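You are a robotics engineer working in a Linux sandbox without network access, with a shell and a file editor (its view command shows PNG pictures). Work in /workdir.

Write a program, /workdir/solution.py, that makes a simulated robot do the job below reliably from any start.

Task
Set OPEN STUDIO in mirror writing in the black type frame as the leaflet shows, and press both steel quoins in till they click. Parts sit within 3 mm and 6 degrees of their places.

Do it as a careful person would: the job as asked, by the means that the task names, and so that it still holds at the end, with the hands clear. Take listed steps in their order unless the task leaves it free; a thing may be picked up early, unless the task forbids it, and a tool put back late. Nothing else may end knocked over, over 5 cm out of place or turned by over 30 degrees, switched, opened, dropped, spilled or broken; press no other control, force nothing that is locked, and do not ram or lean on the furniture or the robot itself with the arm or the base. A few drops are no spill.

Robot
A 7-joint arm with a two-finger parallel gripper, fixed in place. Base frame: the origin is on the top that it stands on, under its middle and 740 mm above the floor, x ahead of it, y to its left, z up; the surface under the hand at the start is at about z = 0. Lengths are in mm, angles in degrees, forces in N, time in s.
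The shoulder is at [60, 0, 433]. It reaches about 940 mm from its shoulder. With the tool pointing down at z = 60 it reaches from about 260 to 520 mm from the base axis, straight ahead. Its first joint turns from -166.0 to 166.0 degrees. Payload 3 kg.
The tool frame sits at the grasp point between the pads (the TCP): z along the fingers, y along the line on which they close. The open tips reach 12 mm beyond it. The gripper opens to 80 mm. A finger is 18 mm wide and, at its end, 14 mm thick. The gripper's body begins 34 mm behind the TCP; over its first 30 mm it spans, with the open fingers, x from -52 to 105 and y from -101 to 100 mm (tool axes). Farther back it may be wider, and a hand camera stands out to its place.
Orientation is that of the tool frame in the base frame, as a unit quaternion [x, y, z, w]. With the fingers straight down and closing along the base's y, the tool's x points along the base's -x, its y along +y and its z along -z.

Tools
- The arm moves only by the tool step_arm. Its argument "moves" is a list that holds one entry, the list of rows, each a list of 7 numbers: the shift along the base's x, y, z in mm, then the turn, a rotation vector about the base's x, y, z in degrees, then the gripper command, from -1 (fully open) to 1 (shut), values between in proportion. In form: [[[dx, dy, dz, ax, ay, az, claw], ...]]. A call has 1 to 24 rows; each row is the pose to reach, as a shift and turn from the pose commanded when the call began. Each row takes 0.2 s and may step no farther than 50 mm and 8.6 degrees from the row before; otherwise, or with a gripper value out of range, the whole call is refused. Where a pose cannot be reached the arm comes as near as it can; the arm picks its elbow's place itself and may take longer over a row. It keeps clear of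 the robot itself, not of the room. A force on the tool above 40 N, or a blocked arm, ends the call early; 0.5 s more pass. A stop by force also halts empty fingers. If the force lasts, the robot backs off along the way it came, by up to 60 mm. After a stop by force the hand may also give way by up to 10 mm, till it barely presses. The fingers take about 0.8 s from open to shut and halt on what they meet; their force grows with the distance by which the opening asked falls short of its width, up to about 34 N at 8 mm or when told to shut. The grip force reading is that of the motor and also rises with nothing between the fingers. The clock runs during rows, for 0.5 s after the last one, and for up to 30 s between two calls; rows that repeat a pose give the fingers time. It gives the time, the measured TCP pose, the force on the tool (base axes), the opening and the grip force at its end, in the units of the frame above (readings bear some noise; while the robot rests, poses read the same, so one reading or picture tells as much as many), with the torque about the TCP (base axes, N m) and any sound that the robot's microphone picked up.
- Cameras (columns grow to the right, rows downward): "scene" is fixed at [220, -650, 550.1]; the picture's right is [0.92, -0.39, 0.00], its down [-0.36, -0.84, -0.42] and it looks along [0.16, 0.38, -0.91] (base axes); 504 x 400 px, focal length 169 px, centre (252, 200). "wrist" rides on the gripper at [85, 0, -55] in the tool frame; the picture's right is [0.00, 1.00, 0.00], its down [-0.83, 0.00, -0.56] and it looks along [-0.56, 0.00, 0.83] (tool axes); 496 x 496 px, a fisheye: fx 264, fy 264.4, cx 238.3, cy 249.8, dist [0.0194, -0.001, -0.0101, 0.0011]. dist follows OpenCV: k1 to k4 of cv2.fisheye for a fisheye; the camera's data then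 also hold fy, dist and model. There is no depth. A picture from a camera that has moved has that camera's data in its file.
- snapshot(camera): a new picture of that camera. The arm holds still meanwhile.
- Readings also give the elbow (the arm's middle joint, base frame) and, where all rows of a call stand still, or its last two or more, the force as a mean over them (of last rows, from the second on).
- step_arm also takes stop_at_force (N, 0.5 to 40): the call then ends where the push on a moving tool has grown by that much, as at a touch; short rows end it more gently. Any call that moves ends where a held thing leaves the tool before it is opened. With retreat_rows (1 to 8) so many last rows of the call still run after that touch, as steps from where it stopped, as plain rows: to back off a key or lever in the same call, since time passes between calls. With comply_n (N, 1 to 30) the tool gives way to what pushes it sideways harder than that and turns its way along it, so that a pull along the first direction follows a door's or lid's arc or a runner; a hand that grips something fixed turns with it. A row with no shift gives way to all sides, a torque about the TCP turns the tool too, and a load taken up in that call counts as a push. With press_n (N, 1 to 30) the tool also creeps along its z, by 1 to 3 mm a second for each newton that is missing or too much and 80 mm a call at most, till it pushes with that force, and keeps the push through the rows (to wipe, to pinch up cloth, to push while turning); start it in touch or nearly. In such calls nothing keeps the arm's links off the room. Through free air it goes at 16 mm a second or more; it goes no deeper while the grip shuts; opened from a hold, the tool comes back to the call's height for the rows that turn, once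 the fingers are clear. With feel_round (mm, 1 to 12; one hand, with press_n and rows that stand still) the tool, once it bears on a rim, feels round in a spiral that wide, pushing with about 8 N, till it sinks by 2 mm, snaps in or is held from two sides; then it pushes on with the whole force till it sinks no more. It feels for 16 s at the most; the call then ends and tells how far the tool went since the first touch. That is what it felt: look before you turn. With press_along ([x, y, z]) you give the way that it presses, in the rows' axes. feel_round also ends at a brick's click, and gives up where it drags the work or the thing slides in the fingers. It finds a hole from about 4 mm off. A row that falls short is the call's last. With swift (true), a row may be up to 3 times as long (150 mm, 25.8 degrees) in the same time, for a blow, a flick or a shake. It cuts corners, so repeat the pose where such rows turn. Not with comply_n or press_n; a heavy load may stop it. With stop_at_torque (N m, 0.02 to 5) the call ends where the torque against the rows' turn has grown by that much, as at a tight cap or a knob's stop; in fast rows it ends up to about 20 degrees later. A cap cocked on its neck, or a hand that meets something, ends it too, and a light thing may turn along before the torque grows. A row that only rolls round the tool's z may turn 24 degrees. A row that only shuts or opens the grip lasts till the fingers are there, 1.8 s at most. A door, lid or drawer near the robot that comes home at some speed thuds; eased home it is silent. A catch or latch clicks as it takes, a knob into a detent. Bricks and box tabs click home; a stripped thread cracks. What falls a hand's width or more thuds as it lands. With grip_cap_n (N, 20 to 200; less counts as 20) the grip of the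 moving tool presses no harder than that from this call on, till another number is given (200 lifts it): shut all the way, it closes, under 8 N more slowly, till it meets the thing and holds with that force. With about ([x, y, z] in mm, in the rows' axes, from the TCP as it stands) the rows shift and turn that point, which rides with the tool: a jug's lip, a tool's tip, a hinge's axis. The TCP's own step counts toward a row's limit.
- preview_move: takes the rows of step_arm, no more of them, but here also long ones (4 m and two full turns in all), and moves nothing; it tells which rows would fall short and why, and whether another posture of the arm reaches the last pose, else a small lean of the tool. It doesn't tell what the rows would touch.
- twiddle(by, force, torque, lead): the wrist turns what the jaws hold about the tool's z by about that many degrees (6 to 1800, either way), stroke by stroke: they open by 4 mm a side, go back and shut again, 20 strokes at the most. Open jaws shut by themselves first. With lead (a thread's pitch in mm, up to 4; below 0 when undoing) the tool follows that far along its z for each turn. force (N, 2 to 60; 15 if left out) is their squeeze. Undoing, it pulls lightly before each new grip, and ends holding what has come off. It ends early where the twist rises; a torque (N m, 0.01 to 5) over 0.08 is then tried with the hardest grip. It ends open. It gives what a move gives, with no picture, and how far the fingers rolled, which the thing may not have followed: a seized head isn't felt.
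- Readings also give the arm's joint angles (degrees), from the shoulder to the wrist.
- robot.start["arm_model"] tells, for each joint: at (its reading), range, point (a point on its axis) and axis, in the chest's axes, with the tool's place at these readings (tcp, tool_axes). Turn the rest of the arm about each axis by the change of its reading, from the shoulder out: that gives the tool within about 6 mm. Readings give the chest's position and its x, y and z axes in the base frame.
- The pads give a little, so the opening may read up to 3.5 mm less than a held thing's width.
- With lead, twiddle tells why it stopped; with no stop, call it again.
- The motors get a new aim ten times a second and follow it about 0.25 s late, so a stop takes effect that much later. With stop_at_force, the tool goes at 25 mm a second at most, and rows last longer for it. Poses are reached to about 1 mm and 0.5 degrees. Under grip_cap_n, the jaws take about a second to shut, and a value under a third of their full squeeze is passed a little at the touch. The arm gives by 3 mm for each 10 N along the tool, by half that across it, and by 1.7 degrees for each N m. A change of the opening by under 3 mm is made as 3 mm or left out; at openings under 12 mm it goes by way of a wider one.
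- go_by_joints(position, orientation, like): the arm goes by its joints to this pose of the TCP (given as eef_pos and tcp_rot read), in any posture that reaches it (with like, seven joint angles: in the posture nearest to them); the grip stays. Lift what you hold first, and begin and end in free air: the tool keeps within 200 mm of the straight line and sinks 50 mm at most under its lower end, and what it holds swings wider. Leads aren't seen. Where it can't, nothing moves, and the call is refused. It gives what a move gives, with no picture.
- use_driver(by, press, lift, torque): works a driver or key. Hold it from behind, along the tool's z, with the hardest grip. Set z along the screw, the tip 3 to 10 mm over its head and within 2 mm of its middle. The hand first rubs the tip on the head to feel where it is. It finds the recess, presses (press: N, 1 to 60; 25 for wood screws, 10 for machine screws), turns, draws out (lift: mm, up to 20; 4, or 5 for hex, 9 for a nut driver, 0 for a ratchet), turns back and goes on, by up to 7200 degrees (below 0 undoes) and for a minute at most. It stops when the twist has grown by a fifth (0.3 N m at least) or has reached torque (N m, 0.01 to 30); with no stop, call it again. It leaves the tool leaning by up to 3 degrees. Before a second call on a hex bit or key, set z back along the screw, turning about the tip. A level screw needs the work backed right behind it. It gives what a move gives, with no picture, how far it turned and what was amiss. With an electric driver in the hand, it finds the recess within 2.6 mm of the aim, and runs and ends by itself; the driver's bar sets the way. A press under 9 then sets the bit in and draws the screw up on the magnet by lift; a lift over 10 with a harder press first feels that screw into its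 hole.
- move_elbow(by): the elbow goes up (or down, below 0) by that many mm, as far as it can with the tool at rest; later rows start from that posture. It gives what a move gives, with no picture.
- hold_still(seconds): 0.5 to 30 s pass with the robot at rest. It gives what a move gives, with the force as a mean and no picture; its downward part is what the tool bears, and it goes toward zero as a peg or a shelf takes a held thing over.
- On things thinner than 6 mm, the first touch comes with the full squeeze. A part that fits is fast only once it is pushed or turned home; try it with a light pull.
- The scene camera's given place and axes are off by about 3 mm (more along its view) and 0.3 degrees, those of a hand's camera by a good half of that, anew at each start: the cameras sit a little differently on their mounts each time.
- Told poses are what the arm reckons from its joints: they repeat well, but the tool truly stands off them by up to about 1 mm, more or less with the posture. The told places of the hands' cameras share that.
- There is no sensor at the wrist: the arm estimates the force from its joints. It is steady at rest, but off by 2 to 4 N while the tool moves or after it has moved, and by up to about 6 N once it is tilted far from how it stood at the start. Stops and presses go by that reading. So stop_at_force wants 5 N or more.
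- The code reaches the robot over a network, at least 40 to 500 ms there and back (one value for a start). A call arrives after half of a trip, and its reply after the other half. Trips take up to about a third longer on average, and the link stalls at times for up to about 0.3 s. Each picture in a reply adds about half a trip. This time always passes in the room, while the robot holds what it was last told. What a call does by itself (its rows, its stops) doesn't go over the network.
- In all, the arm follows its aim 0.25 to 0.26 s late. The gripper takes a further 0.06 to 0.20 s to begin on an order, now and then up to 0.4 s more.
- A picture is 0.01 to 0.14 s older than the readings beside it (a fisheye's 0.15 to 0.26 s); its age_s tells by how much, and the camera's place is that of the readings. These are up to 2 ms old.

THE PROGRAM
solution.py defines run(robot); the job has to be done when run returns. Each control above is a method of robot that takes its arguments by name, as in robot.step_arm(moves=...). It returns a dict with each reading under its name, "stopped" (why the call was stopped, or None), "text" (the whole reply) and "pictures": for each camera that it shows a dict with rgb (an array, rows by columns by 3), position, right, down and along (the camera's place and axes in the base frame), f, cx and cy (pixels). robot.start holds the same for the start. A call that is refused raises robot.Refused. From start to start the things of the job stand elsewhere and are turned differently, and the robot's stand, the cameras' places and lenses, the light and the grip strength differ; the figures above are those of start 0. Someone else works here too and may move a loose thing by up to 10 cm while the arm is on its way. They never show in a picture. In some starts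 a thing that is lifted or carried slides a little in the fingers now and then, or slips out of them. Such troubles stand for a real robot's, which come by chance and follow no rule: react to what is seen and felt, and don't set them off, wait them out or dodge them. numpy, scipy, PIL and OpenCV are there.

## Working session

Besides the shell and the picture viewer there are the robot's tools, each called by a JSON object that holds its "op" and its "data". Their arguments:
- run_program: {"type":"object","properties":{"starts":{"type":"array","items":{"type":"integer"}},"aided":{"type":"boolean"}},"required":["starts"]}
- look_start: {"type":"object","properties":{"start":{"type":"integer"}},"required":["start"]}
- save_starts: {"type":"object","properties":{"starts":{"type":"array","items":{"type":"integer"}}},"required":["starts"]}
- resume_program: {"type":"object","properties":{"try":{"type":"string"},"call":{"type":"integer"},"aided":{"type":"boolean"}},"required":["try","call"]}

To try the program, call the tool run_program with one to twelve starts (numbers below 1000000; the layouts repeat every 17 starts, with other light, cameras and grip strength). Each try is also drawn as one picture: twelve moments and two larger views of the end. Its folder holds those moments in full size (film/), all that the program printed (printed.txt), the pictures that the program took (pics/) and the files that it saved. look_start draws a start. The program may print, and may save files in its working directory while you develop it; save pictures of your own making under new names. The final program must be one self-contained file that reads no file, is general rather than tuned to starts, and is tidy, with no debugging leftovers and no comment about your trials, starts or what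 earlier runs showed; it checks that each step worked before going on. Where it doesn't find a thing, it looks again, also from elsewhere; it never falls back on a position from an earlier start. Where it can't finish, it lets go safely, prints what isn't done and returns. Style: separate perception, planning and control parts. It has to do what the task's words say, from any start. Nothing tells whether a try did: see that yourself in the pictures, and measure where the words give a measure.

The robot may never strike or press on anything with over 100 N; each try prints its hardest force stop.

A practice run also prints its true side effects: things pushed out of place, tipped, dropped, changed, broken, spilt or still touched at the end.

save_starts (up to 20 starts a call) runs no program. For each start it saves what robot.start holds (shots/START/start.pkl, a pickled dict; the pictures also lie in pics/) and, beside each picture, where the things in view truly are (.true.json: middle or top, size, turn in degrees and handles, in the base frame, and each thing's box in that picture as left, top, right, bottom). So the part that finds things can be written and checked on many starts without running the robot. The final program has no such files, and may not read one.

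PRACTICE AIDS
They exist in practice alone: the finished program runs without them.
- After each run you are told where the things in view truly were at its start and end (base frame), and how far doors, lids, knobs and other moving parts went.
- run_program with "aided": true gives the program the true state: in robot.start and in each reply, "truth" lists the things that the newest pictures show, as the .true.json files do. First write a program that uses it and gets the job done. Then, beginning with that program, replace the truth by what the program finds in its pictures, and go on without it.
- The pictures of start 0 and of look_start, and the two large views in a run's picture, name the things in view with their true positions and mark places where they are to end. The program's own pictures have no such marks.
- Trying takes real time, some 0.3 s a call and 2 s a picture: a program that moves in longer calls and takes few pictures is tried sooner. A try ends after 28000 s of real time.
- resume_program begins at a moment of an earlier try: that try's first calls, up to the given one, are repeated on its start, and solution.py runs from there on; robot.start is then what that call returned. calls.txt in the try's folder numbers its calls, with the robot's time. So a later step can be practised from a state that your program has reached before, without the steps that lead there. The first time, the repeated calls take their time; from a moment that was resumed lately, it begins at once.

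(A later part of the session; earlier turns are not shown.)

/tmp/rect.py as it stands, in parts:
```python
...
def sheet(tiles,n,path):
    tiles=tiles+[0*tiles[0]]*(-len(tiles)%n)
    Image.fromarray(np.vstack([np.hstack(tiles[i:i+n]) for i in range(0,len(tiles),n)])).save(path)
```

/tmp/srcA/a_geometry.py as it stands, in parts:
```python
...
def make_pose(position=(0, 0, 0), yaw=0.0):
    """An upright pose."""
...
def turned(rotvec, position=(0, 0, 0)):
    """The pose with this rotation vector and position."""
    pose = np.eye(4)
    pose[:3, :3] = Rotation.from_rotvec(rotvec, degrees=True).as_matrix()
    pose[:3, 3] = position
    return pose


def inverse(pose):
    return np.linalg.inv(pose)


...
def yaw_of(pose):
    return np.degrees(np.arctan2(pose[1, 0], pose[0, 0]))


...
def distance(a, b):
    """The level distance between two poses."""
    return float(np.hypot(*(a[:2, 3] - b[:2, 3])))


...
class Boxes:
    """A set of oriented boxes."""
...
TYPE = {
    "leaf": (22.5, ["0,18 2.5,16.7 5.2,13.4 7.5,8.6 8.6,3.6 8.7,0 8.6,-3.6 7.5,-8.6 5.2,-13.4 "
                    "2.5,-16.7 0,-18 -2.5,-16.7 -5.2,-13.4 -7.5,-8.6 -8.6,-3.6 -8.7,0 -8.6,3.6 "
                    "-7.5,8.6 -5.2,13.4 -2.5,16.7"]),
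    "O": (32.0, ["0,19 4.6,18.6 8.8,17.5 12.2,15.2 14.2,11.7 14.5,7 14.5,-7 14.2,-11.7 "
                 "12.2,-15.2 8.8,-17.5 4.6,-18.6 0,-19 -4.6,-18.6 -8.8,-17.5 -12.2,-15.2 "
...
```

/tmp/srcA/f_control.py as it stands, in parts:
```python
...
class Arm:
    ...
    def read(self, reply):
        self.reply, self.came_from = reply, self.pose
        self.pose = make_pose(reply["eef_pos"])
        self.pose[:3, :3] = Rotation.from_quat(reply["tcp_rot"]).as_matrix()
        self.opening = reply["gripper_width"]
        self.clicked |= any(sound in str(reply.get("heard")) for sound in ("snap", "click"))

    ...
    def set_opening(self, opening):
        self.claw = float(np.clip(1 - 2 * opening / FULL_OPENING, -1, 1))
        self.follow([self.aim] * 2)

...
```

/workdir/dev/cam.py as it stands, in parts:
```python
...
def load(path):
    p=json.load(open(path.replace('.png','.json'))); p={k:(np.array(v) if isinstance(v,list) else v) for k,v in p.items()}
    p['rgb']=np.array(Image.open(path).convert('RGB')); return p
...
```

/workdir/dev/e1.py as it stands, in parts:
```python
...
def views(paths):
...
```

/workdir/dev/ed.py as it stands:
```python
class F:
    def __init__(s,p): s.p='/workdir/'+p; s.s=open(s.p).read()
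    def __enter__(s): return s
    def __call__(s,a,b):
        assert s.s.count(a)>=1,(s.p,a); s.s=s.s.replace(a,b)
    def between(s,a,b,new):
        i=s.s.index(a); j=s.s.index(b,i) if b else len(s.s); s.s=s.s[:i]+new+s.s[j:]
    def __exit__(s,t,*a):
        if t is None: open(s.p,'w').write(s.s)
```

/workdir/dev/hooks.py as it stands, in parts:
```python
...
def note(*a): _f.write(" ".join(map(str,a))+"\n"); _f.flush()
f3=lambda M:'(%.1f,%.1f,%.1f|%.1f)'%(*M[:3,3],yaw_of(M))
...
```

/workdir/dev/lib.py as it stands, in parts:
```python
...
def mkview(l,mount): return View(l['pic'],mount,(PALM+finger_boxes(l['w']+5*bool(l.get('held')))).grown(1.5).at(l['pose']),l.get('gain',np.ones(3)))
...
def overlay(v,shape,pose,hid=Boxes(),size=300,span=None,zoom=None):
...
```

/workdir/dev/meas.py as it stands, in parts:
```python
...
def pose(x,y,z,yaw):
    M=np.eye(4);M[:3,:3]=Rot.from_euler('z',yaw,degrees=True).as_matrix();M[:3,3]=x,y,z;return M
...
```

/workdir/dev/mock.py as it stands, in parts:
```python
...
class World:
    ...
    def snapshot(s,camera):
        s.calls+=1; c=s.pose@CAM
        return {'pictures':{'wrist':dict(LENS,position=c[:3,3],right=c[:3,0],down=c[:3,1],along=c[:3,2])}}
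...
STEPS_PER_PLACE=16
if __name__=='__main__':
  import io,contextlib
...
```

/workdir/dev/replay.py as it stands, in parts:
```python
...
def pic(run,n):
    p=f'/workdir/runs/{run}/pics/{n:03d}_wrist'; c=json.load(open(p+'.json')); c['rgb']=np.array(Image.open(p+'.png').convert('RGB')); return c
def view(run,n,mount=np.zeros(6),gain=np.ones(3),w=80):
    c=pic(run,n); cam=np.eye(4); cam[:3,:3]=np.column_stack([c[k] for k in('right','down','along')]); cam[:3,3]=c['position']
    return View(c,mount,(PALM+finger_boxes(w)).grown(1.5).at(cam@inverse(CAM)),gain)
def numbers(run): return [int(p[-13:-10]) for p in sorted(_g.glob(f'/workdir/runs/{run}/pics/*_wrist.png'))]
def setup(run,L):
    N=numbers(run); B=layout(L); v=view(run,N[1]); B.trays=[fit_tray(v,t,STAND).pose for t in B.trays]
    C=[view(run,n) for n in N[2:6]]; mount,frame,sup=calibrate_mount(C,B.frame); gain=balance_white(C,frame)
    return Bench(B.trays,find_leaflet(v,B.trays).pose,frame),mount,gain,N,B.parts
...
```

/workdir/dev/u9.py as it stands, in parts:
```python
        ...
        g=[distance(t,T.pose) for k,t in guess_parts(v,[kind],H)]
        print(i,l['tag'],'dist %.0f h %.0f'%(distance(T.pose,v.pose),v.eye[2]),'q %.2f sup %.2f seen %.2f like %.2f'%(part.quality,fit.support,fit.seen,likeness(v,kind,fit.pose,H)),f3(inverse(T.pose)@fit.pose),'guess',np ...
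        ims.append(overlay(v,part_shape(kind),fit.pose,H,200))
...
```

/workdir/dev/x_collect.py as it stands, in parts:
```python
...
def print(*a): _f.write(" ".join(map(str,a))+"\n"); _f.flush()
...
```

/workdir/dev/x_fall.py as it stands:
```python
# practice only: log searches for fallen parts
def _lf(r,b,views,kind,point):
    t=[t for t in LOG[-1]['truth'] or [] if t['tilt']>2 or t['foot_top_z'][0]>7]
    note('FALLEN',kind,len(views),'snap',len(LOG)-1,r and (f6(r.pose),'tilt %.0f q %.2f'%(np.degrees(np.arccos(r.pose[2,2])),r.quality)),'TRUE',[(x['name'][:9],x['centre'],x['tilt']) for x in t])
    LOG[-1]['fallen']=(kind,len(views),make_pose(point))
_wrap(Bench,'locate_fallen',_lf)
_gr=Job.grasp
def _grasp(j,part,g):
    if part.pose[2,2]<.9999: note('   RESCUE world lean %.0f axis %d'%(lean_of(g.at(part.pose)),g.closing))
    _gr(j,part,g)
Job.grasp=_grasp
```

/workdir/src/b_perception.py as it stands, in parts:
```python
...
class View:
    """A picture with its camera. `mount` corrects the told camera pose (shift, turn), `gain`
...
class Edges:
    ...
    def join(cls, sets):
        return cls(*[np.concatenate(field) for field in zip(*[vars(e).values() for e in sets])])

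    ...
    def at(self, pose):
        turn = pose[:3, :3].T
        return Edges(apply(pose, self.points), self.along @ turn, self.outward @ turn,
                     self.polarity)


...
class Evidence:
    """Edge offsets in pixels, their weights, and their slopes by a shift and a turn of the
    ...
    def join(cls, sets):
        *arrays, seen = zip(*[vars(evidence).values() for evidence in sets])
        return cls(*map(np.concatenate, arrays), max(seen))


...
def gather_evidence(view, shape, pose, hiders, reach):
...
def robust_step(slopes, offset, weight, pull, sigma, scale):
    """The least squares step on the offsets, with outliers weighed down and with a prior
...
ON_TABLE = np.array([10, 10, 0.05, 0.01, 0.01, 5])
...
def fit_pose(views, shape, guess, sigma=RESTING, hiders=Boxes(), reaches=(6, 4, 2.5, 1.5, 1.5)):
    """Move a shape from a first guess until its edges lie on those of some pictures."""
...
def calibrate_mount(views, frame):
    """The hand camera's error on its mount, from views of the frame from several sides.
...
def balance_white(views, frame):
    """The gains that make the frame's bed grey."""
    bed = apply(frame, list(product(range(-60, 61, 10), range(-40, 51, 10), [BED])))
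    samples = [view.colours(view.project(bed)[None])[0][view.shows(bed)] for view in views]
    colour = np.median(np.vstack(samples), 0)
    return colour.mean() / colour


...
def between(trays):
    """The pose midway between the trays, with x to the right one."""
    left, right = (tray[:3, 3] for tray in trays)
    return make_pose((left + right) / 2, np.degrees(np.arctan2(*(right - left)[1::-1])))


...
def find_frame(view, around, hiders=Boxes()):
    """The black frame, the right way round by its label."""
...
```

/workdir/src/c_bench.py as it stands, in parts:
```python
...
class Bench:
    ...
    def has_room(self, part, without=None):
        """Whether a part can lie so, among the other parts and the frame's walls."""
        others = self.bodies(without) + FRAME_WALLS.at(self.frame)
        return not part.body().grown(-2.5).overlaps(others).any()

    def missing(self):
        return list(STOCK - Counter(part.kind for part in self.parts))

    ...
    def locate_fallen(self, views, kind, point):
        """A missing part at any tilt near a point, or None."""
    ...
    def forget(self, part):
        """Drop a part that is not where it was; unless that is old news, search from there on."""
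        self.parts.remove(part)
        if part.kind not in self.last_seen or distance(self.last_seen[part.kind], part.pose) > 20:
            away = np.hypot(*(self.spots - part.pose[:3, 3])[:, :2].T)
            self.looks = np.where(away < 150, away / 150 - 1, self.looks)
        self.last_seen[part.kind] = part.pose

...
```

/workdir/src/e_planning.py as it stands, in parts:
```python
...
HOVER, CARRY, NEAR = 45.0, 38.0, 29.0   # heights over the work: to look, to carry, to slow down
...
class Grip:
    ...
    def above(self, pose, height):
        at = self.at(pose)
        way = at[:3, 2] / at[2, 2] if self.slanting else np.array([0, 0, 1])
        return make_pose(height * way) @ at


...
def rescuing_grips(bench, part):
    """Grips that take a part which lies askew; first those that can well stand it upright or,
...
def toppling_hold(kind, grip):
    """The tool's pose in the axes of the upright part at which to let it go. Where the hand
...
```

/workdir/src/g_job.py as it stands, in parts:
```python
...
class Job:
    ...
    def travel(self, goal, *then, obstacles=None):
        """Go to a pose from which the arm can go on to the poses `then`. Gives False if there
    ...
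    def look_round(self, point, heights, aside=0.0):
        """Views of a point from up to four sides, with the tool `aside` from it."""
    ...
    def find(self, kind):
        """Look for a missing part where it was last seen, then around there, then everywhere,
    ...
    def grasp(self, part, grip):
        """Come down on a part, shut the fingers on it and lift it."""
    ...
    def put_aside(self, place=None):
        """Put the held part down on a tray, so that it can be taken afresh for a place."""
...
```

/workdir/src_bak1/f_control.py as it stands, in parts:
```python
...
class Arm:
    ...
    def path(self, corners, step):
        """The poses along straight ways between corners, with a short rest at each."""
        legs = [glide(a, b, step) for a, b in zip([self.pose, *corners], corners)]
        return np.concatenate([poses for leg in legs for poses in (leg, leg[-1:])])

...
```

```bash
cd /workdir; cat > /tmp/t4.py <<'E'
exec(open('/workdir/dev/replay.py').read())
run='065_start819'; N=numbers(run); print(N[:10])
for n in N[:8]: print(n,np.round(pic(run,n)['position']),np.round(pic(run,n)['along'],2))
B,mount,gain,N,P=setup(run,3); print('replay mount',mount,f3(B.frame))
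C=[view(run,n) for n in N[2:6]]; print(calibrate_mount(C,B.frame)[::2])
L=pickle.load(open('runs/066_start819/log.pkl','rb'))
for idx in ([70,71,72,73],[77,78,79,80],[82,83,84,85],[20,22,34,68,69,74,75,81],[20,22,34,68,69,74,75,81,70,71,72,73]):
    V=[mkview(L[i],np.zeros(6)) for i in idx]; m,f,s=calibrate_mount(V,L[idx[0]]['bench']['frame']); print(idx,m,f3(f),round(s,2))
for i in (20,22,34,68,69,74,75,81,70,71,72,73):
    l=L[i]; v=mkview(l,mount); F=[t for t in l['truth'] if t['name']=='type frame']
    fit=fit_pose([v],frame_shape,l['bench']['frame'],ON_TABLE)
    print(i,'eye',np.round(v.eye),'heading',round(yaw_of(l['pose'])),'bench',f3(l['bench']['frame']),'fit',f3(fit.pose),'%.2f'%fit.support,F and F[0]['centre'])
E
OMP_NUM_THREADS=1 python3 /tmp/t4.py
```

```text
[0, 5, 9, 15, 19, 24, 28, 32, 39, 42]
0 [ 269. -219.  399.] [ 0.56  0.   -0.83]
5 [270. -65. 395.] [ 0.56 -0.02 -0.83]
9 [272. -41. 146.] [ 0.55 -0.1  -0.83]
15 [439. -74. 145.] [-0.55  0.11 -0.83]
19 [ 339. -141.  145.] [ 0.1   0.55 -0.83]
24 [370.  26. 146.] [-0.1  -0.56 -0.83]
28 [355. -33. 295.] [ 0.   -0.56 -0.83]
32 [367.  25. 186.] [-0.11 -0.55 -0.83]
replay mount [ 0.66 -1.83 -1.43  0.   -0.04 -0.06] (353.6,-54.3,0.0|-91.5)
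(array([ 0.66, -1.83, -1.43,  0.  , -0.04, -0.06]), np.float64(0.41825095057034223))
[70, 71, 72, 73] [ 0.46 -2.25 -1.63  0.01  0.01  0.  ] (355.0,-54.2,0.0|-91.3) 0.41
[77, 78, 79, 80] [ 0.04 -1.76 -1.33  0.07  0.07  0.03] (355.4,-54.2,-0.0|-91.1) 0.33
[82, 83, 84, 85] [ 0.5  -1.82 -1.02  0.03  0.07  0.01] (355.2,-53.5,0.0|-91.3) 0.6
[20, 22, 34, 68, 69, 74, 75, 81] [ 0.48 -2.91 -1.88 -0.32  0.27  0.3 ] (355.0,-53.4,-0.0|-91.5) 0.53
[20, 22, 34, 68, 69, 74, 75, 81, 70, 71, 72, 73] [ 0.39 -3.23 -1.47 -0.3   0.15  0.32] (354.7,-53.7,-0.0|-91.6) 0.35
20 eye [284.  99. 215.] heading 180 bench (353.8,-53.1,0.1|-91.5) fit (355.2,-56.1,0.1|-91.2) 0.88 [355.0, -54.0, 9.0]
22 eye [282.  59. 216.] heading 180 bench (353.8,-53.1,0.1|-91.5) fit (354.5,-55.7,0.1|-91.4) 0.83 [355.0, -54.0, 9.0]
34 eye [ 434. -120.  216.] heading 90 bench (353.8,-53.1,0.1|-91.5) fit (351.5,-54.1,0.1|-91.5) 0.95 [355.0, -54.0, 9.0]
68 eye [328. -53. 217.] heading 180 bench (355.4,-52.4,-0.0|-91.3) fit (354.9,-54.8,-0.0|-91.3) 0.98 [356.0, -53.0, 9.0]
69 eye [377.  11. 215.] heading -180 bench (355.4,-52.4,-0.0|-91.3) fit (355.6,-55.4,-0.0|-91.1) 0.99 [356.0, -53.0, 9.0]
74 eye [399.  41. 215.] heading 90 bench (355.4,-52.4,-0.0|-91.3) fit (353.7,-52.7,-0.0|-91.7) 0.84 [356.0, -53.0, 9.0]
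75 eye [355. -25. 216.] heading 90 bench (355.4,-52.4,-0.0|-91.3) fit (353.3,-53.2,-0.0|-91.3) 1.00 [356.0, -53.0, 9.0]
81 eye [376.  10. 216.] heading 180 bench (355.4,-52.4,-0.0|-91.3) fit (355.7,-55.2,-0.0|-91.1) 0.99 [356.0, -53.0, 9.0]
70 eye [301.   8. 140.] heading -178 bench (355.4,-52.4,-0.0|-91.3) fit (355.5,-53.5,0.0|-91.3) 1.00 [356.0, -53.0, 9.0]
71 eye [507.  13. 141.] heading 2 bench (355.4,-52.4,-0.0|-91.3) fit (354.4,-54.5,-0.0|-91.3) 0.85 [356.0, -53.0, 9.0]
72 eye [407. -92. 141.] heading -88 bench (355.4,-52.4,-0.0|-91.3) fit (355.1,-54.0,0.0|-91.2) 0.97 [356.0, -53.0, 9.0]
73 eye [402. 112. 141.] heading 92 bench (355.4,-52.4,-0.0|-91.3) fit (354.0,-54.1,-0.0|-90.7) 0.50 [356.0, -53.0, 9.0]
```

```bash
cd /workdir; cat > /tmp/t5.py <<'E'
exec(open('/workdir/dev/replay.py').read())
run='065_start819'; N=numbers(run); print(N[7:12])
B,mount,gain,N,P=setup(run,3)
m2,f2,s=calibrate_mount([view(run,n) for n in N[7:11]],B.frame); print('second',m2,f3(f2),s)
C=[view(run,n) for n in N[2:6]+N[7:11]]; m3,f,s=calibrate_mount(C,B.frame); print('both',m3,f3(f),s)
L=pickle.load(open('runs/066_start819/log.pkl','rb'))
for i in (20,22,34,68,69,74,75,81,70,71,72,73):
    l=L[i]; F=[t for t in l['truth'] if t['name']=='type frame'][0]['centre']
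    print(i,*[f3(fit_pose([mkview(l,m)],frame_shape,l['bench']['frame'],ON_TABLE).pose) for m in (mount,m2,m3)],F)
sheet([overlay(view(run,n,mount),frame_shape,B.frame,size=450) for n in N[2:6]]+[overlay(view(run,n,m2),frame_shape,f2,size=450) for n in N[7:11]],4,'cal819')
E
OMP_NUM_THREADS=1 python3 /tmp/t5.py
```

```text
[32, 39, 42, 46, 50]
second [ 0.85 -2.68 -1.4  -0.14  0.02  0.01] (354.0,-53.0,0.0|-91.4) 0.6278409090909091
both [-1.2  -1.11 -1.08  0.19  0.52  0.21] (353.8,-52.6,-0.0|-91.3) 0.28517110266159695
20 (355.2,-56.1,0.1|-91.2) (355.0,-55.1,0.1|-91.2) (355.4,-54.6,0.1|-91.0) [355.0, -54.0, 9.0]
22 (354.5,-55.7,0.1|-91.4) (354.2,-54.6,0.1|-91.4) (354.7,-53.9,0.1|-91.2) [355.0, -54.0, 9.0]
34 (351.5,-54.1,0.1|-91.5) (352.5,-53.8,0.1|-91.5) (352.6,-54.3,0.1|-91.4) [355.0, -54.0, 9.0]
68 (354.9,-54.8,-0.0|-91.3) (354.8,-54.3,-0.0|-91.3) (354.9,-54.2,-0.0|-91.2) [356.0, -53.0, 9.0]
69 (355.6,-55.4,-0.0|-91.1) (355.2,-54.9,-0.0|-91.2) (355.6,-54.8,-0.0|-91.2) [356.0, -53.0, 9.0]
74 (353.7,-52.7,-0.0|-91.7) (354.3,-52.4,-0.0|-91.7) (354.6,-52.8,-0.1|-91.5) [356.0, -53.0, 9.0]
75 (353.3,-53.2,-0.0|-91.3) (353.9,-53.1,-0.1|-91.4) (353.9,-53.1,-0.0|-91.2) [356.0, -53.0, 9.0]
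81 (355.7,-55.2,-0.0|-91.1) (355.4,-54.8,-0.0|-91.1) (355.7,-54.7,-0.0|-91.1) [356.0, -53.0, 9.0]
70 (355.5,-53.5,0.0|-91.3) (355.1,-53.1,-0.1|-91.3) (356.0,-53.7,-0.1|-91.2) [356.0, -53.0, 9.0]
71 (354.4,-54.5,-0.0|-91.3) (354.8,-54.9,-0.0|-91.3) (353.9,-54.5,-0.0|-91.3) [356.0, -53.0, 9.0]
72 (355.1,-54.0,0.0|-91.2) (354.8,-54.5,-0.0|-91.2) (353.9,-53.6,-0.0|-91.4) [356.0, -53.0, 9.0]
73 (354.0,-54.1,-0.0|-90.7) (354.8,-53.9,0.0|-91.2) (354.8,-51.3,-0.1|-91.3) [356.0, -53.0, 9.0]
```

View /workdir/v/cal819.png

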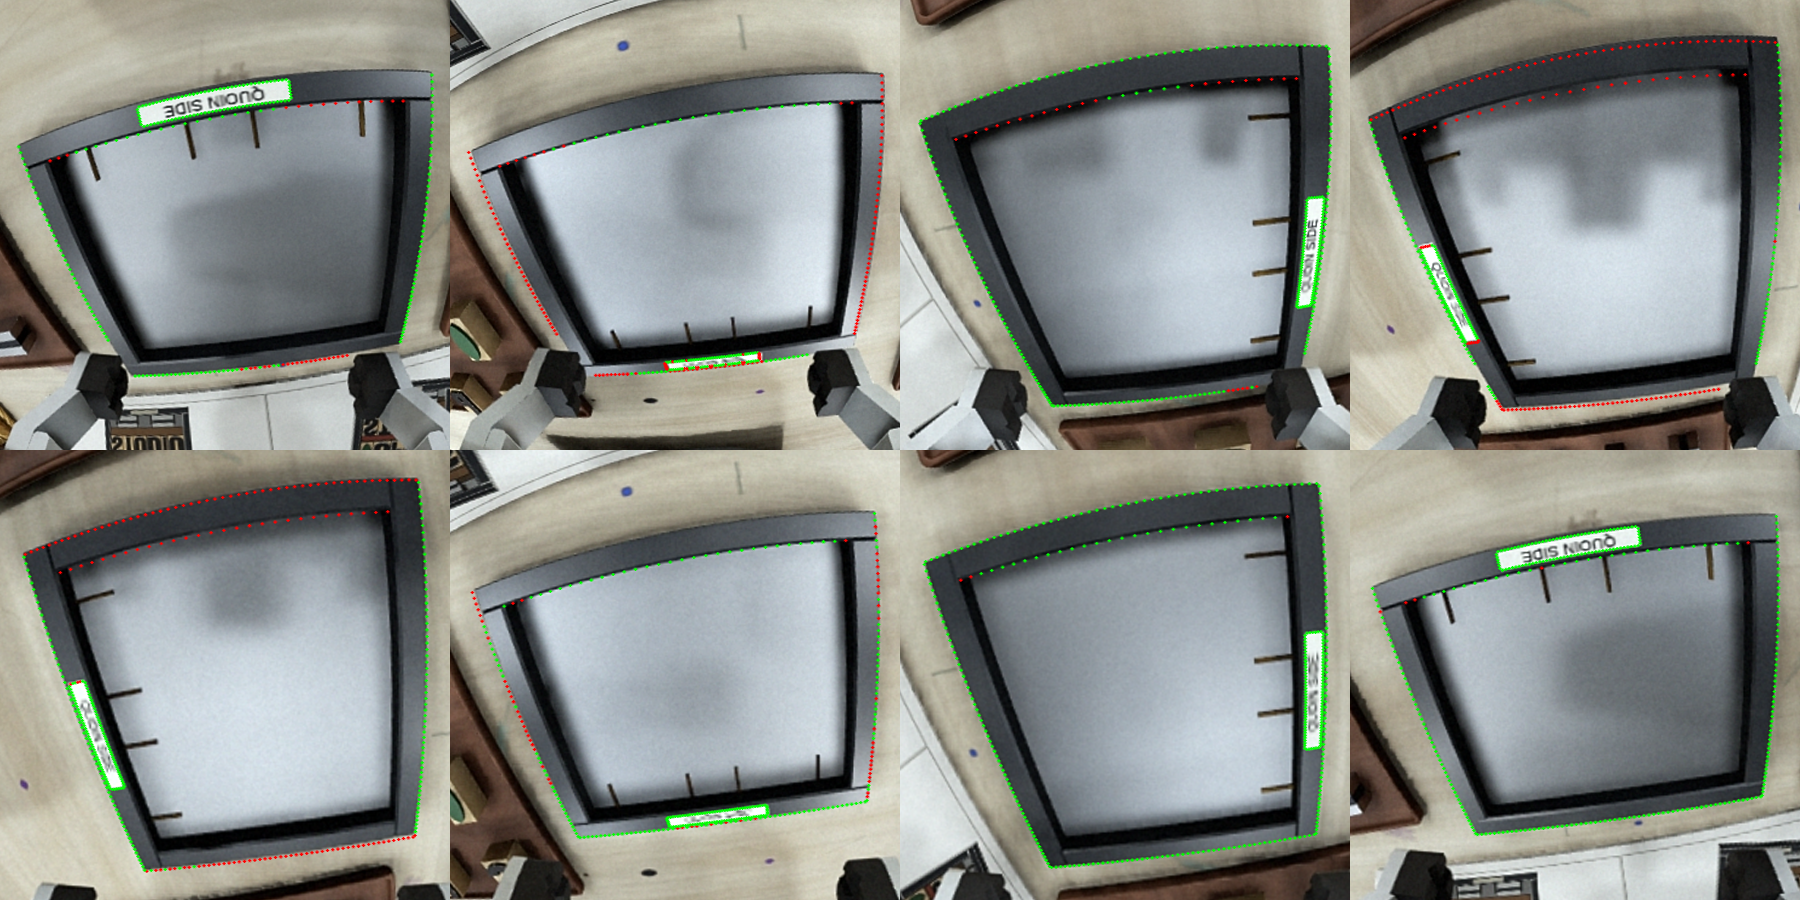

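```bash
cd /workdir; cat > dev/c9.py <<'E'
exec(open('/workdir/dev/replay.py').read())
import os
def cal_views(run):
    N=numbers(run); P={n:np.array(pic(run,n)['position']) for n in N[:16]}
    hi=[n for n in P if P[n][2]>370]; 
    for k in range(1,10):
        if all(P[n][2]<230 for n in N[k:k+4]): return N[k-1],N[k:k+4]
if __name__=='__main__':
  for d in sys.argv[1:]:
    run=os.path.basename(d)
    try:
        o,ns=cal_views(run); V=[view(run,n) for n in ns]; c=np.mean([v.eye for v in V],0)
        F=find_frame(view(run,o),c); m,f,s=calibrate_mount(V,F.pose)
        fits=[fit_pose([view(run,n,m)],frame_shape,f,ON_TABLE) for n in ns]
        print(run,int(run.split('start')[1])%17,'sup %.2f'%s,m,'single',' '.join('%.2f/%.1f'%(x.support,distance(x.pose,f)) for x in fits),flush=True)
    except Exception as e: print(run,'ERR',repr(e)[:60])
E
export OMP_NUM_THREADS=1; R=$(ls -d runs/05[256]_* runs/06[25]_* | while read d; do [ -d $d/pics ] && echo $d; done); echo $R | wc -w; python3 dev/c9.py $R | sort -k4 -n | cut -c1-150 | head -24
```

```text
60
055_start364 7 sup 0.18 [ -1.35  -6.84 -14.57  -0.1   -0.11  -0.05] single 0.09/2.3 0.16/1.5 0.13/1.6 0.14/2.6
065_start819 3 sup 0.42 [ 0.66 -1.83 -1.43  0.   -0.04 -0.06] single 0.95/0.2 0.90/1.6 0.89/0.1 0.88/2.1
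052_start340 0 sup 0.48 [ 0.62 -1.51 -2.12 -0.43 -0.    0.  ] single 0.96/0.2 0.85/1.7 0.99/0.1 0.96/0.4
055_start367 10 sup 0.57 [ 0.03 -1.58 -0.84 -0.2   0.18  0.13] single 0.84/0.5 0.77/0.5 0.75/0.6 0.95/0.1
052_start337 14 sup 0.64 [ 2.33 -0.79  3.99 -0.07 -0.   -0.01] single 1.00/0.1 0.96/0.1 1.00/0.0 0.88/0.5
065_start814 15 sup 0.65 [ 1.34 -1.23 -1.1  -0.26  0.02 -0.01] single 0.77/0.4 0.83/0.2 0.90/0.2 0.77/1.1
055_start353 13 sup 0.66 [ 0.17  2.11 -1.8   0.05  0.22  0.14] single 0.93/0.2 0.97/0.6 0.99/0.1 1.00/0.2
062_start801 2 sup 0.67 [-0.71 -0.38  0.8  -0.1   0.    0.01] single 1.00/0.6 1.00/0.3 0.99/0.2 0.94/1.0
052_start338 15 sup 0.69 [-1.33 -1.25 -2.82 -0.27 -0.01  0.02] single 0.81/0.4 0.88/0.3 0.89/0.3 0.72/0.2
056_start375 1 sup 0.72 [ 0.07 -1.   -2.98 -0.16  0.14  0.15] single 0.95/0.1 0.92/0.6 0.97/0.1 0.94/0.2
065_start825 9 sup 0.72 [-0.52  2.07 -1.31 -0.26  0.03  0.03] single 1.00/0.2 0.92/0.3 0.77/0.2 1.00/0.1
056_start372 15 sup 0.74 [-0.04  1.22 -0.09  0.03 -0.01  0.06] single 0.78/0.1 0.79/0.4 0.89/0.1 0.75/0.1
056_start382 8 sup 0.74 [ 0.32  0.97 -1.93 -0.23  0.18  0.11] single 0.98/0.1 0.82/0.3 0.84/0.1 0.94/0.1
062_start811 12 sup 0.74 [ 0.75 -0.73  1.25 -0.11 -0.08 -0.02] single 0.99/0.1 0.86/0.5 0.94/0.7 0.79/0.0
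056_start378 4 sup 0.75 [-0.05  0.26 -3.61 -0.01 -0.01  0.01] single 0.93/0.3 1.00/0.1 1.00/0.2 0.91/0.6
056_start383 9 sup 0.75 [ 1.28 -0.07 -5.36 -0.09 -0.07 -0.08] single 1.00/0.0 0.95/0.1 0.92/0.0 0.97/0.9
062_start809 10 sup 0.75 [ 0.75 -1.27  1.49 -0.17  0.03  0.05] single 0.98/0.1 0.84/0.5 0.87/0.1 0.98/0.2
055_start366 9 sup 0.76 [ 0.05 -0.8  -0.14 -0.05  0.11  0.07] single 1.00/0.1 0.99/0.2 0.88/0.4 0.97/0.2
062_start800 1 sup 0.76 [-1.24 -0.52 -2.48 -0.1   0.01  0.03] single 0.97/0.1 0.80/0.1 0.93/0.1 0.93/0.1
065_start826 10 sup 0.76 [-1.21  0.81 -1.1  -0.21  0.18  0.13] single 0.99/0.1 0.69/0.3 0.83/0.1 0.97/0.2
065_start821 5 sup 0.77 [-0.26 -2.47 -1.86 -0.25  0.15  0.12] single 0.98/0.3 0.94/0.4 0.95/0.1 0.94/0.5
052_start349 9 sup 0.78 [ 2.04  0.01  1.43 -0.19  0.18  0.12] single 1.00/0.1 0.93/0.1 0.87/0.1 0.96/0.3
062_start803 4 sup 0.78 [-1.03 -1.12  0.94  0.03 -0.07 -0.05] single 0.93/0.1 1.00/0.1 1.00/0.3 0.95/0.5
052_start348 8 sup 0.79 [ 0.34 -1.24  0.64 -0.18  0.16  0.12] single 0.88/0.1 0.89/0.2 0.86/0.1 0.75/0.2
```

```bash
cd /workdir; cat > /tmp/e.py <<'E'
exec(open('/workdir/dev/ed.py').read())
with F('src/a_geometry.py') as f:
    f('from scipy.spatial.transform','from scipy.linalg import block_diag\nfrom scipy.spatial.transform')
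with F('src/b_perception.py') as f:
    f.between('def calibrate_mount(','def balance_white(','''def calibrate_mount(views, frame):
    """The hand camera's error on its mount, from views of the frame from several sides, each
    with a small error of the arm's own. Gives that correction, the frame's pose and the least
    support among the views."""
    mount, errors = np.zeros(6), np.zeros((len(views), 2))
    sigma = np.r_[ON_TABLE, 3, 3, 3, 0.25, 0.25, 0.25, np.full(errors.size, 0.5)]
    for reach in (8, 5, 3, 2, 1.5, 1.5):
        found = [gather_evidence(View(view.picture, mount, view.hand), frame_shape,
                                 frame @ make_pose((*error, 0)), Boxes(), reach)
                 for view, error in zip(views, errors)]
        if not all(found):
            return mount, frame, 0.0
        joint, by_error = Evidence.join(found), block_diag(*[f.by_pose[:, :2] for f in found])
        pull = np.r_[0, 0, -frame[2, 3], 0, 0, 0, -mount, -errors.ravel()]
        step = robust_step(np.hstack([joint.by_pose, joint.by_camera, by_error]), joint.offset,
                           joint.weight, pull, sigma, 0.5 * reach)
        frame = frame @ make_pose(step[:3], step[5])
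        mount, errors = mount + step[6:12], errors + step[12:].reshape(-1, 2)
    return mount, frame, min(np.mean((abs(f.offset) < 0.8) & (f.weight > 0.2)) for f in found
                             ) * (abs(errors).max() < 3)


''')
E
python3 /tmp/e.py; cat > dev/c10.py <<'E'
exec(open('/workdir/dev/c9.py').read().split("if __name__=='__main__':\n  for d")[0])
old={}; exec(''.join(open(f).read() for f in sorted(glob.glob('/workdir/src_bak12/*.py'))),old)
D=[]
for d in sys.argv[1:]:
    run=os.path.basename(d)
    o,ns=cal_views(run); V=[view(run,n) for n in ns]; c=np.mean([v.eye for v in V],0)
    F=find_frame(view(run,o),c); m,f,s=calibrate_mount(V,F.pose); m0,f0,s0=old['calibrate_mount'](V,F.pose)
    # consistency on later, independent views of the frame
    e=[[],[]]
    for n in numbers(run)[6:30]:
        v=view(run,n,m)
        if np.hypot(*(v.eye-f[:3,3])[:2])>130 or v.eye[2]>260: continue
        a,b=[fit_pose([view(run,n,mm)],frame_shape,ff,ON_TABLE) for mm,ff in ((m0,f0),(m,f))]
        if min(a.support,b.support)>.7 and distance(b.pose,f)<4: e[0].append(distance(a.pose,f0)); e[1].append(distance(b.pose,f))
    D.append([np.mean(x) if x else np.nan for x in e])
    print(run,'sup %.2f -> %.2f'%(s0,s),'dm',m-m0,'dframe %.1f'%distance(f,f0),'later %.2f -> %.2f (%d)'%(*D[-1],len(e[0])),flush=True)
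print('zz mean',np.nanmean(D,0))
E
export OMP_NUM_THREADS=1; R=$(ls -d runs/05[256]_* runs/06[25]_* | while read d; do [ -d $d/pics ] && echo $d; done); python3 dev/c10.py $R > /tmp/c10.txt 2>&1; sort -k3 -n /tmp/c10.txt | cut -c1-150 | head -14; echo; sort -k5 -n /tmp/c10.txt | cut -c1-150 | head -8; tail -1 /tmp/c10.txt
```

```text
    v=view(run,n,m)
  File "/workdir/dev/c10.py", line 11, in <module>
  File "<string>", line 7, in pic
  File "<string>", line 9, in view
Traceback (most recent call last):
055_start364 sup 0.18 -> 0.19 dm [ 0.05  0.13  0.06  0.01 -0.01 -0.01] dframe 1.5 later nan -> nan (0)
052_start340 sup 0.48 -> 0.84 dm [-0.55  0.39  0.4   0.04  0.12  0.08] dframe 0.4 later 0.63 -> 0.49 (8)
055_start367 sup 0.57 -> 0.75 dm [ 0.49  0.    0.25 -0.01 -0.07 -0.07] dframe 0.1 later 0.24 -> 0.20 (7)
052_start337 sup 0.64 -> 0.86 dm [ 0.15 -0.18  0.05 -0.05 -0.03 -0.03] dframe 0.1 later 0.37 -> 0.51 (4)
065_start814 sup 0.65 -> 0.83 dm [ 0.03 -0.33 -0.1  -0.03 -0.02 -0.  ] dframe 0.3 later nan -> nan (0)
055_start353 sup 0.66 -> 0.96 dm [ 0.56 -0.54  0.1  -0.16 -0.13 -0.08] dframe 0.1 later 0.32 -> 0.27 (10)
062_start801 sup 0.67 -> 0.92 dm [-0.12 -0.41 -0.12 -0.07 -0.01  0.01] dframe 0.1 later 0.46 -> 0.42 (12)
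052_start338 sup 0.69 -> 0.76 dm [ 0.08  0.08  0.11  0.03 -0.01  0.  ] dframe 0.2 later 0.45 -> 0.59 (6)
056_start375 sup 0.72 -> 0.90 dm [ 0.27  0.12  0.04  0.02 -0.04 -0.08] dframe 0.1 later 0.29 -> 0.28 (9)

    v=view(run,n,m)
  File "/workdir/dev/c10.py", line 11, in <module>
  File "<string>", line 7, in pic
  File "<string>", line 9, in view
FileNotFoundError: [Errno 2] No such file or directory: '/workdir/runs/065_start819/pics/003_wrist.json'
Traceback (most recent call last):
055_start364 sup 0.18 -> 0.19 dm [ 0.05  0.13  0.06  0.01 -0.01 -0.01] dframe 1.5 later nan -> nan (0)
055_start367 sup 0.57 -> 0.75 dm [ 0.49  0.    0.25 -0.01 -0.07 -0.07] dframe 0.1 later 0.24 -> 0.20 (7)
FileNotFoundError: [Errno 2] No such file or directory: '/workdir/runs/065_start819/pics/003_wrist.json'
```

```bash
cd /workdir; python3 - <<'E'
exec(open('/workdir/dev/ed.py').read())
with F('dev/replay.py') as f:
    f("return [int(p[-13:-10]) for p in sorted(_g.glob(f'/workdir/runs/{run}/pics/*_wrist.png'))]","return sorted(int(p.split('/')[-1][:-10]) for p in _g.glob(f'/workdir/runs/{run}/pics/*_wrist.png'))")
E
export OMP_NUM_THREADS=1; python3 dev/c10.py runs/065_start819 runs/065_start82* runs/056_start382 | cut -c1-150; grep -v "065_start82\|Trace\|File\|view" /tmp/c10.txt | awk '{n=NF; if ($(n-1)!="nan") {a+=$(n-3); b+=$(n-1); k++}} END{print k, a/k, b/k}'; cat runs/055_start364/printed.txt; python3 - <<'E'
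exec(open('/workdir/dev/c9.py').read().split("if __name__=='__main__':\n  for d")[0])
run='055_start364'; N=numbers(run); print(cal_views(run))
for n in N[:14]: print(n,np.round(pic(run,n)['position']))
E
```

```text
065_start819 sup 0.42 -> 0.83 dm [-0.62  0.18  0.3  -0.09  0.08  0.07] dframe 0.2 later 1.70 -> 1.94 (6)
065_start821 sup 0.77 -> 0.90 dm [-0.02 -0.07  0.04 -0.02 -0.01 -0.01] dframe 0.1 later 0.35 -> 0.31 (7)
065_start823 sup 0.90 -> 0.96 dm [-0.2   0.12  0.    0.03  0.04  0.06] dframe 0.0 later 0.40 -> 0.41 (11)
065_start824 sup 0.83 -> 0.77 dm [ 0.04 -0.15 -0.   -0.05 -0.    0.  ] dframe 0.0 later 0.19 -> 0.22 (2)
065_start825 sup 0.72 -> 0.71 dm [-0.23  0.02  0.01  0.01  0.06  0.04] dframe 0.1 later 0.50 -> 0.48 (12)
065_start826 sup 0.76 -> 0.77 dm [ 0.2  -0.01  0.01 -0.01 -0.03 -0.02] dframe 0.0 later 0.13 -> 0.18 (3)
065_start827 sup 0.82 -> 0.81 dm [ 0.01 -0.03 -0.15  0.01 -0.01  0.02] dframe 0.1 later 0.36 -> 0.32 (10)
056_start382 sup 0.74 -> 0.82 dm [ 0.28  0.05  0.05  0.01 -0.07 -0.04] dframe 0.1 later 0.43 -> 0.44 (3)
zz mean [0.51 0.54]
51 0.369608 0.366471
OPEN STUDIO is set and both quoins have clicked.
(5, [8, 15, 19, 25])
0 [ 381. -122.  362.]
5 [464. 237. 395.]
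8 [517. 277. 145.]
15 [407. 407. 146.]
19 [397. 287. 145.]
25 [526. 397. 146.]
29 [535. 384. 296.]
33 [526. 332. 186.]
40 [407. 353. 186.]
43 [387. 234. 185.]
49 [506. 215. 186.]
54 [221. 353. 216.]
58 [196. 179. 216.]
62 [724. 330. 216.]
```

```bash
cd /workdir; cat > /tmp/e.py <<'E'
exec(open('/workdir/dev/ed.py').read())
with F('src/c_bench.py') as f:
    f('''                shifted = distance(found.pose, part.pose) > 4.5 and self.has_room(found, part)
''','''                doubt = max(4.5, 0.028 * np.linalg.norm(view.eye - part.pose[:3, 3]))
                shifted = distance(found.pose, part.pose) > doubt and self.has_room(found, part)
''')
with F('src/b_perception.py') as f:
    f('''    return mount, frame, min(np.mean((abs(f.offset) < 0.8) & (f.weight > 0.2)) for f in found
                             ) * (abs(errors).max() < 3)
''','''    support = min(np.mean((abs(f.offset) < 0.8) & (f.weight > 0.2)) for f in found)
    return mount, frame, support if abs(errors).max() < 3 else 0.0
''')
E
python3 /tmp/e.py; cat > dev/x_up.py <<'E'
# practice only: lay some blocks face down, then let the program stand them up again
import random
_R=random.Random(); _MID=make_pose((0,0,11.5))
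def _turn(j,part):
    for grip in islice(rescuing_grips(j.bench,part),8):
        j.arm.set_opening(grip.opening)
        if j.travel(grip.above(part.pose,HOVER),grip.at(part.pose)):
            j.grasp(part,grip); j.hold=toppling_hold(part.kind,grip); j.put_aside(); return
def _tilt(j,kind):
    t=[t for t in j.arm.robot.snapshot(camera='wrist').get('truth') or [] if t['tilt']>2]
    return [(x['name'][:9],x['centre'],x['tilt']) for x in t]
def _forme(j):
    b=j.bench
    for kind in _R.sample(list(TYPE),3):
        try:
            note('#### SETUP',kind)
            part=min((p for p in b.parts if p.kind==kind),key=lambda p:abs(np.hypot(*p.pose[:2,3])-450))
            part.pose=part.pose@_MID@turned((0,_R.choice((90,-90)),0))@inverse(_MID); _turn(j,part)
            if part in b.parts: b.forget(part)
            j.arm.set_opening(80); pt=b.last_seen[kind][:3,3]
            part=b.locate_fallen(j.look_round(pt,(85,110,140,180),15),kind,pt)
            if part and abs(part.pose[2,2])<.5:
                part.pose=part.pose@_MID@turned((0,180,0))@inverse(_MID); b.parts.append(part); _turn(j,part)
                if part in b.parts: b.forget(part)
            b.last_seen[kind]=make_pose((_R.uniform(-35,35),_R.uniform(-35,35),0))@b.last_seen[kind]
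            note('#### BEGIN',kind,_tilt(j,kind))
            for n in range(6):
                if kind not in b.missing(): break
                try: j.find(kind)
                except Missing: raise
                except Trouble: pass
            note('#### DONE',kind,n,kind not in b.missing(),_tilt(j,kind))
        except Trouble as t: note('#### FAILED',kind,t)
Job.set_forme=_forme
E
python3 dev/build.py dev/hooks.py dev/x_fall.py dev/x_up.py
```

```text
2553 lines
```

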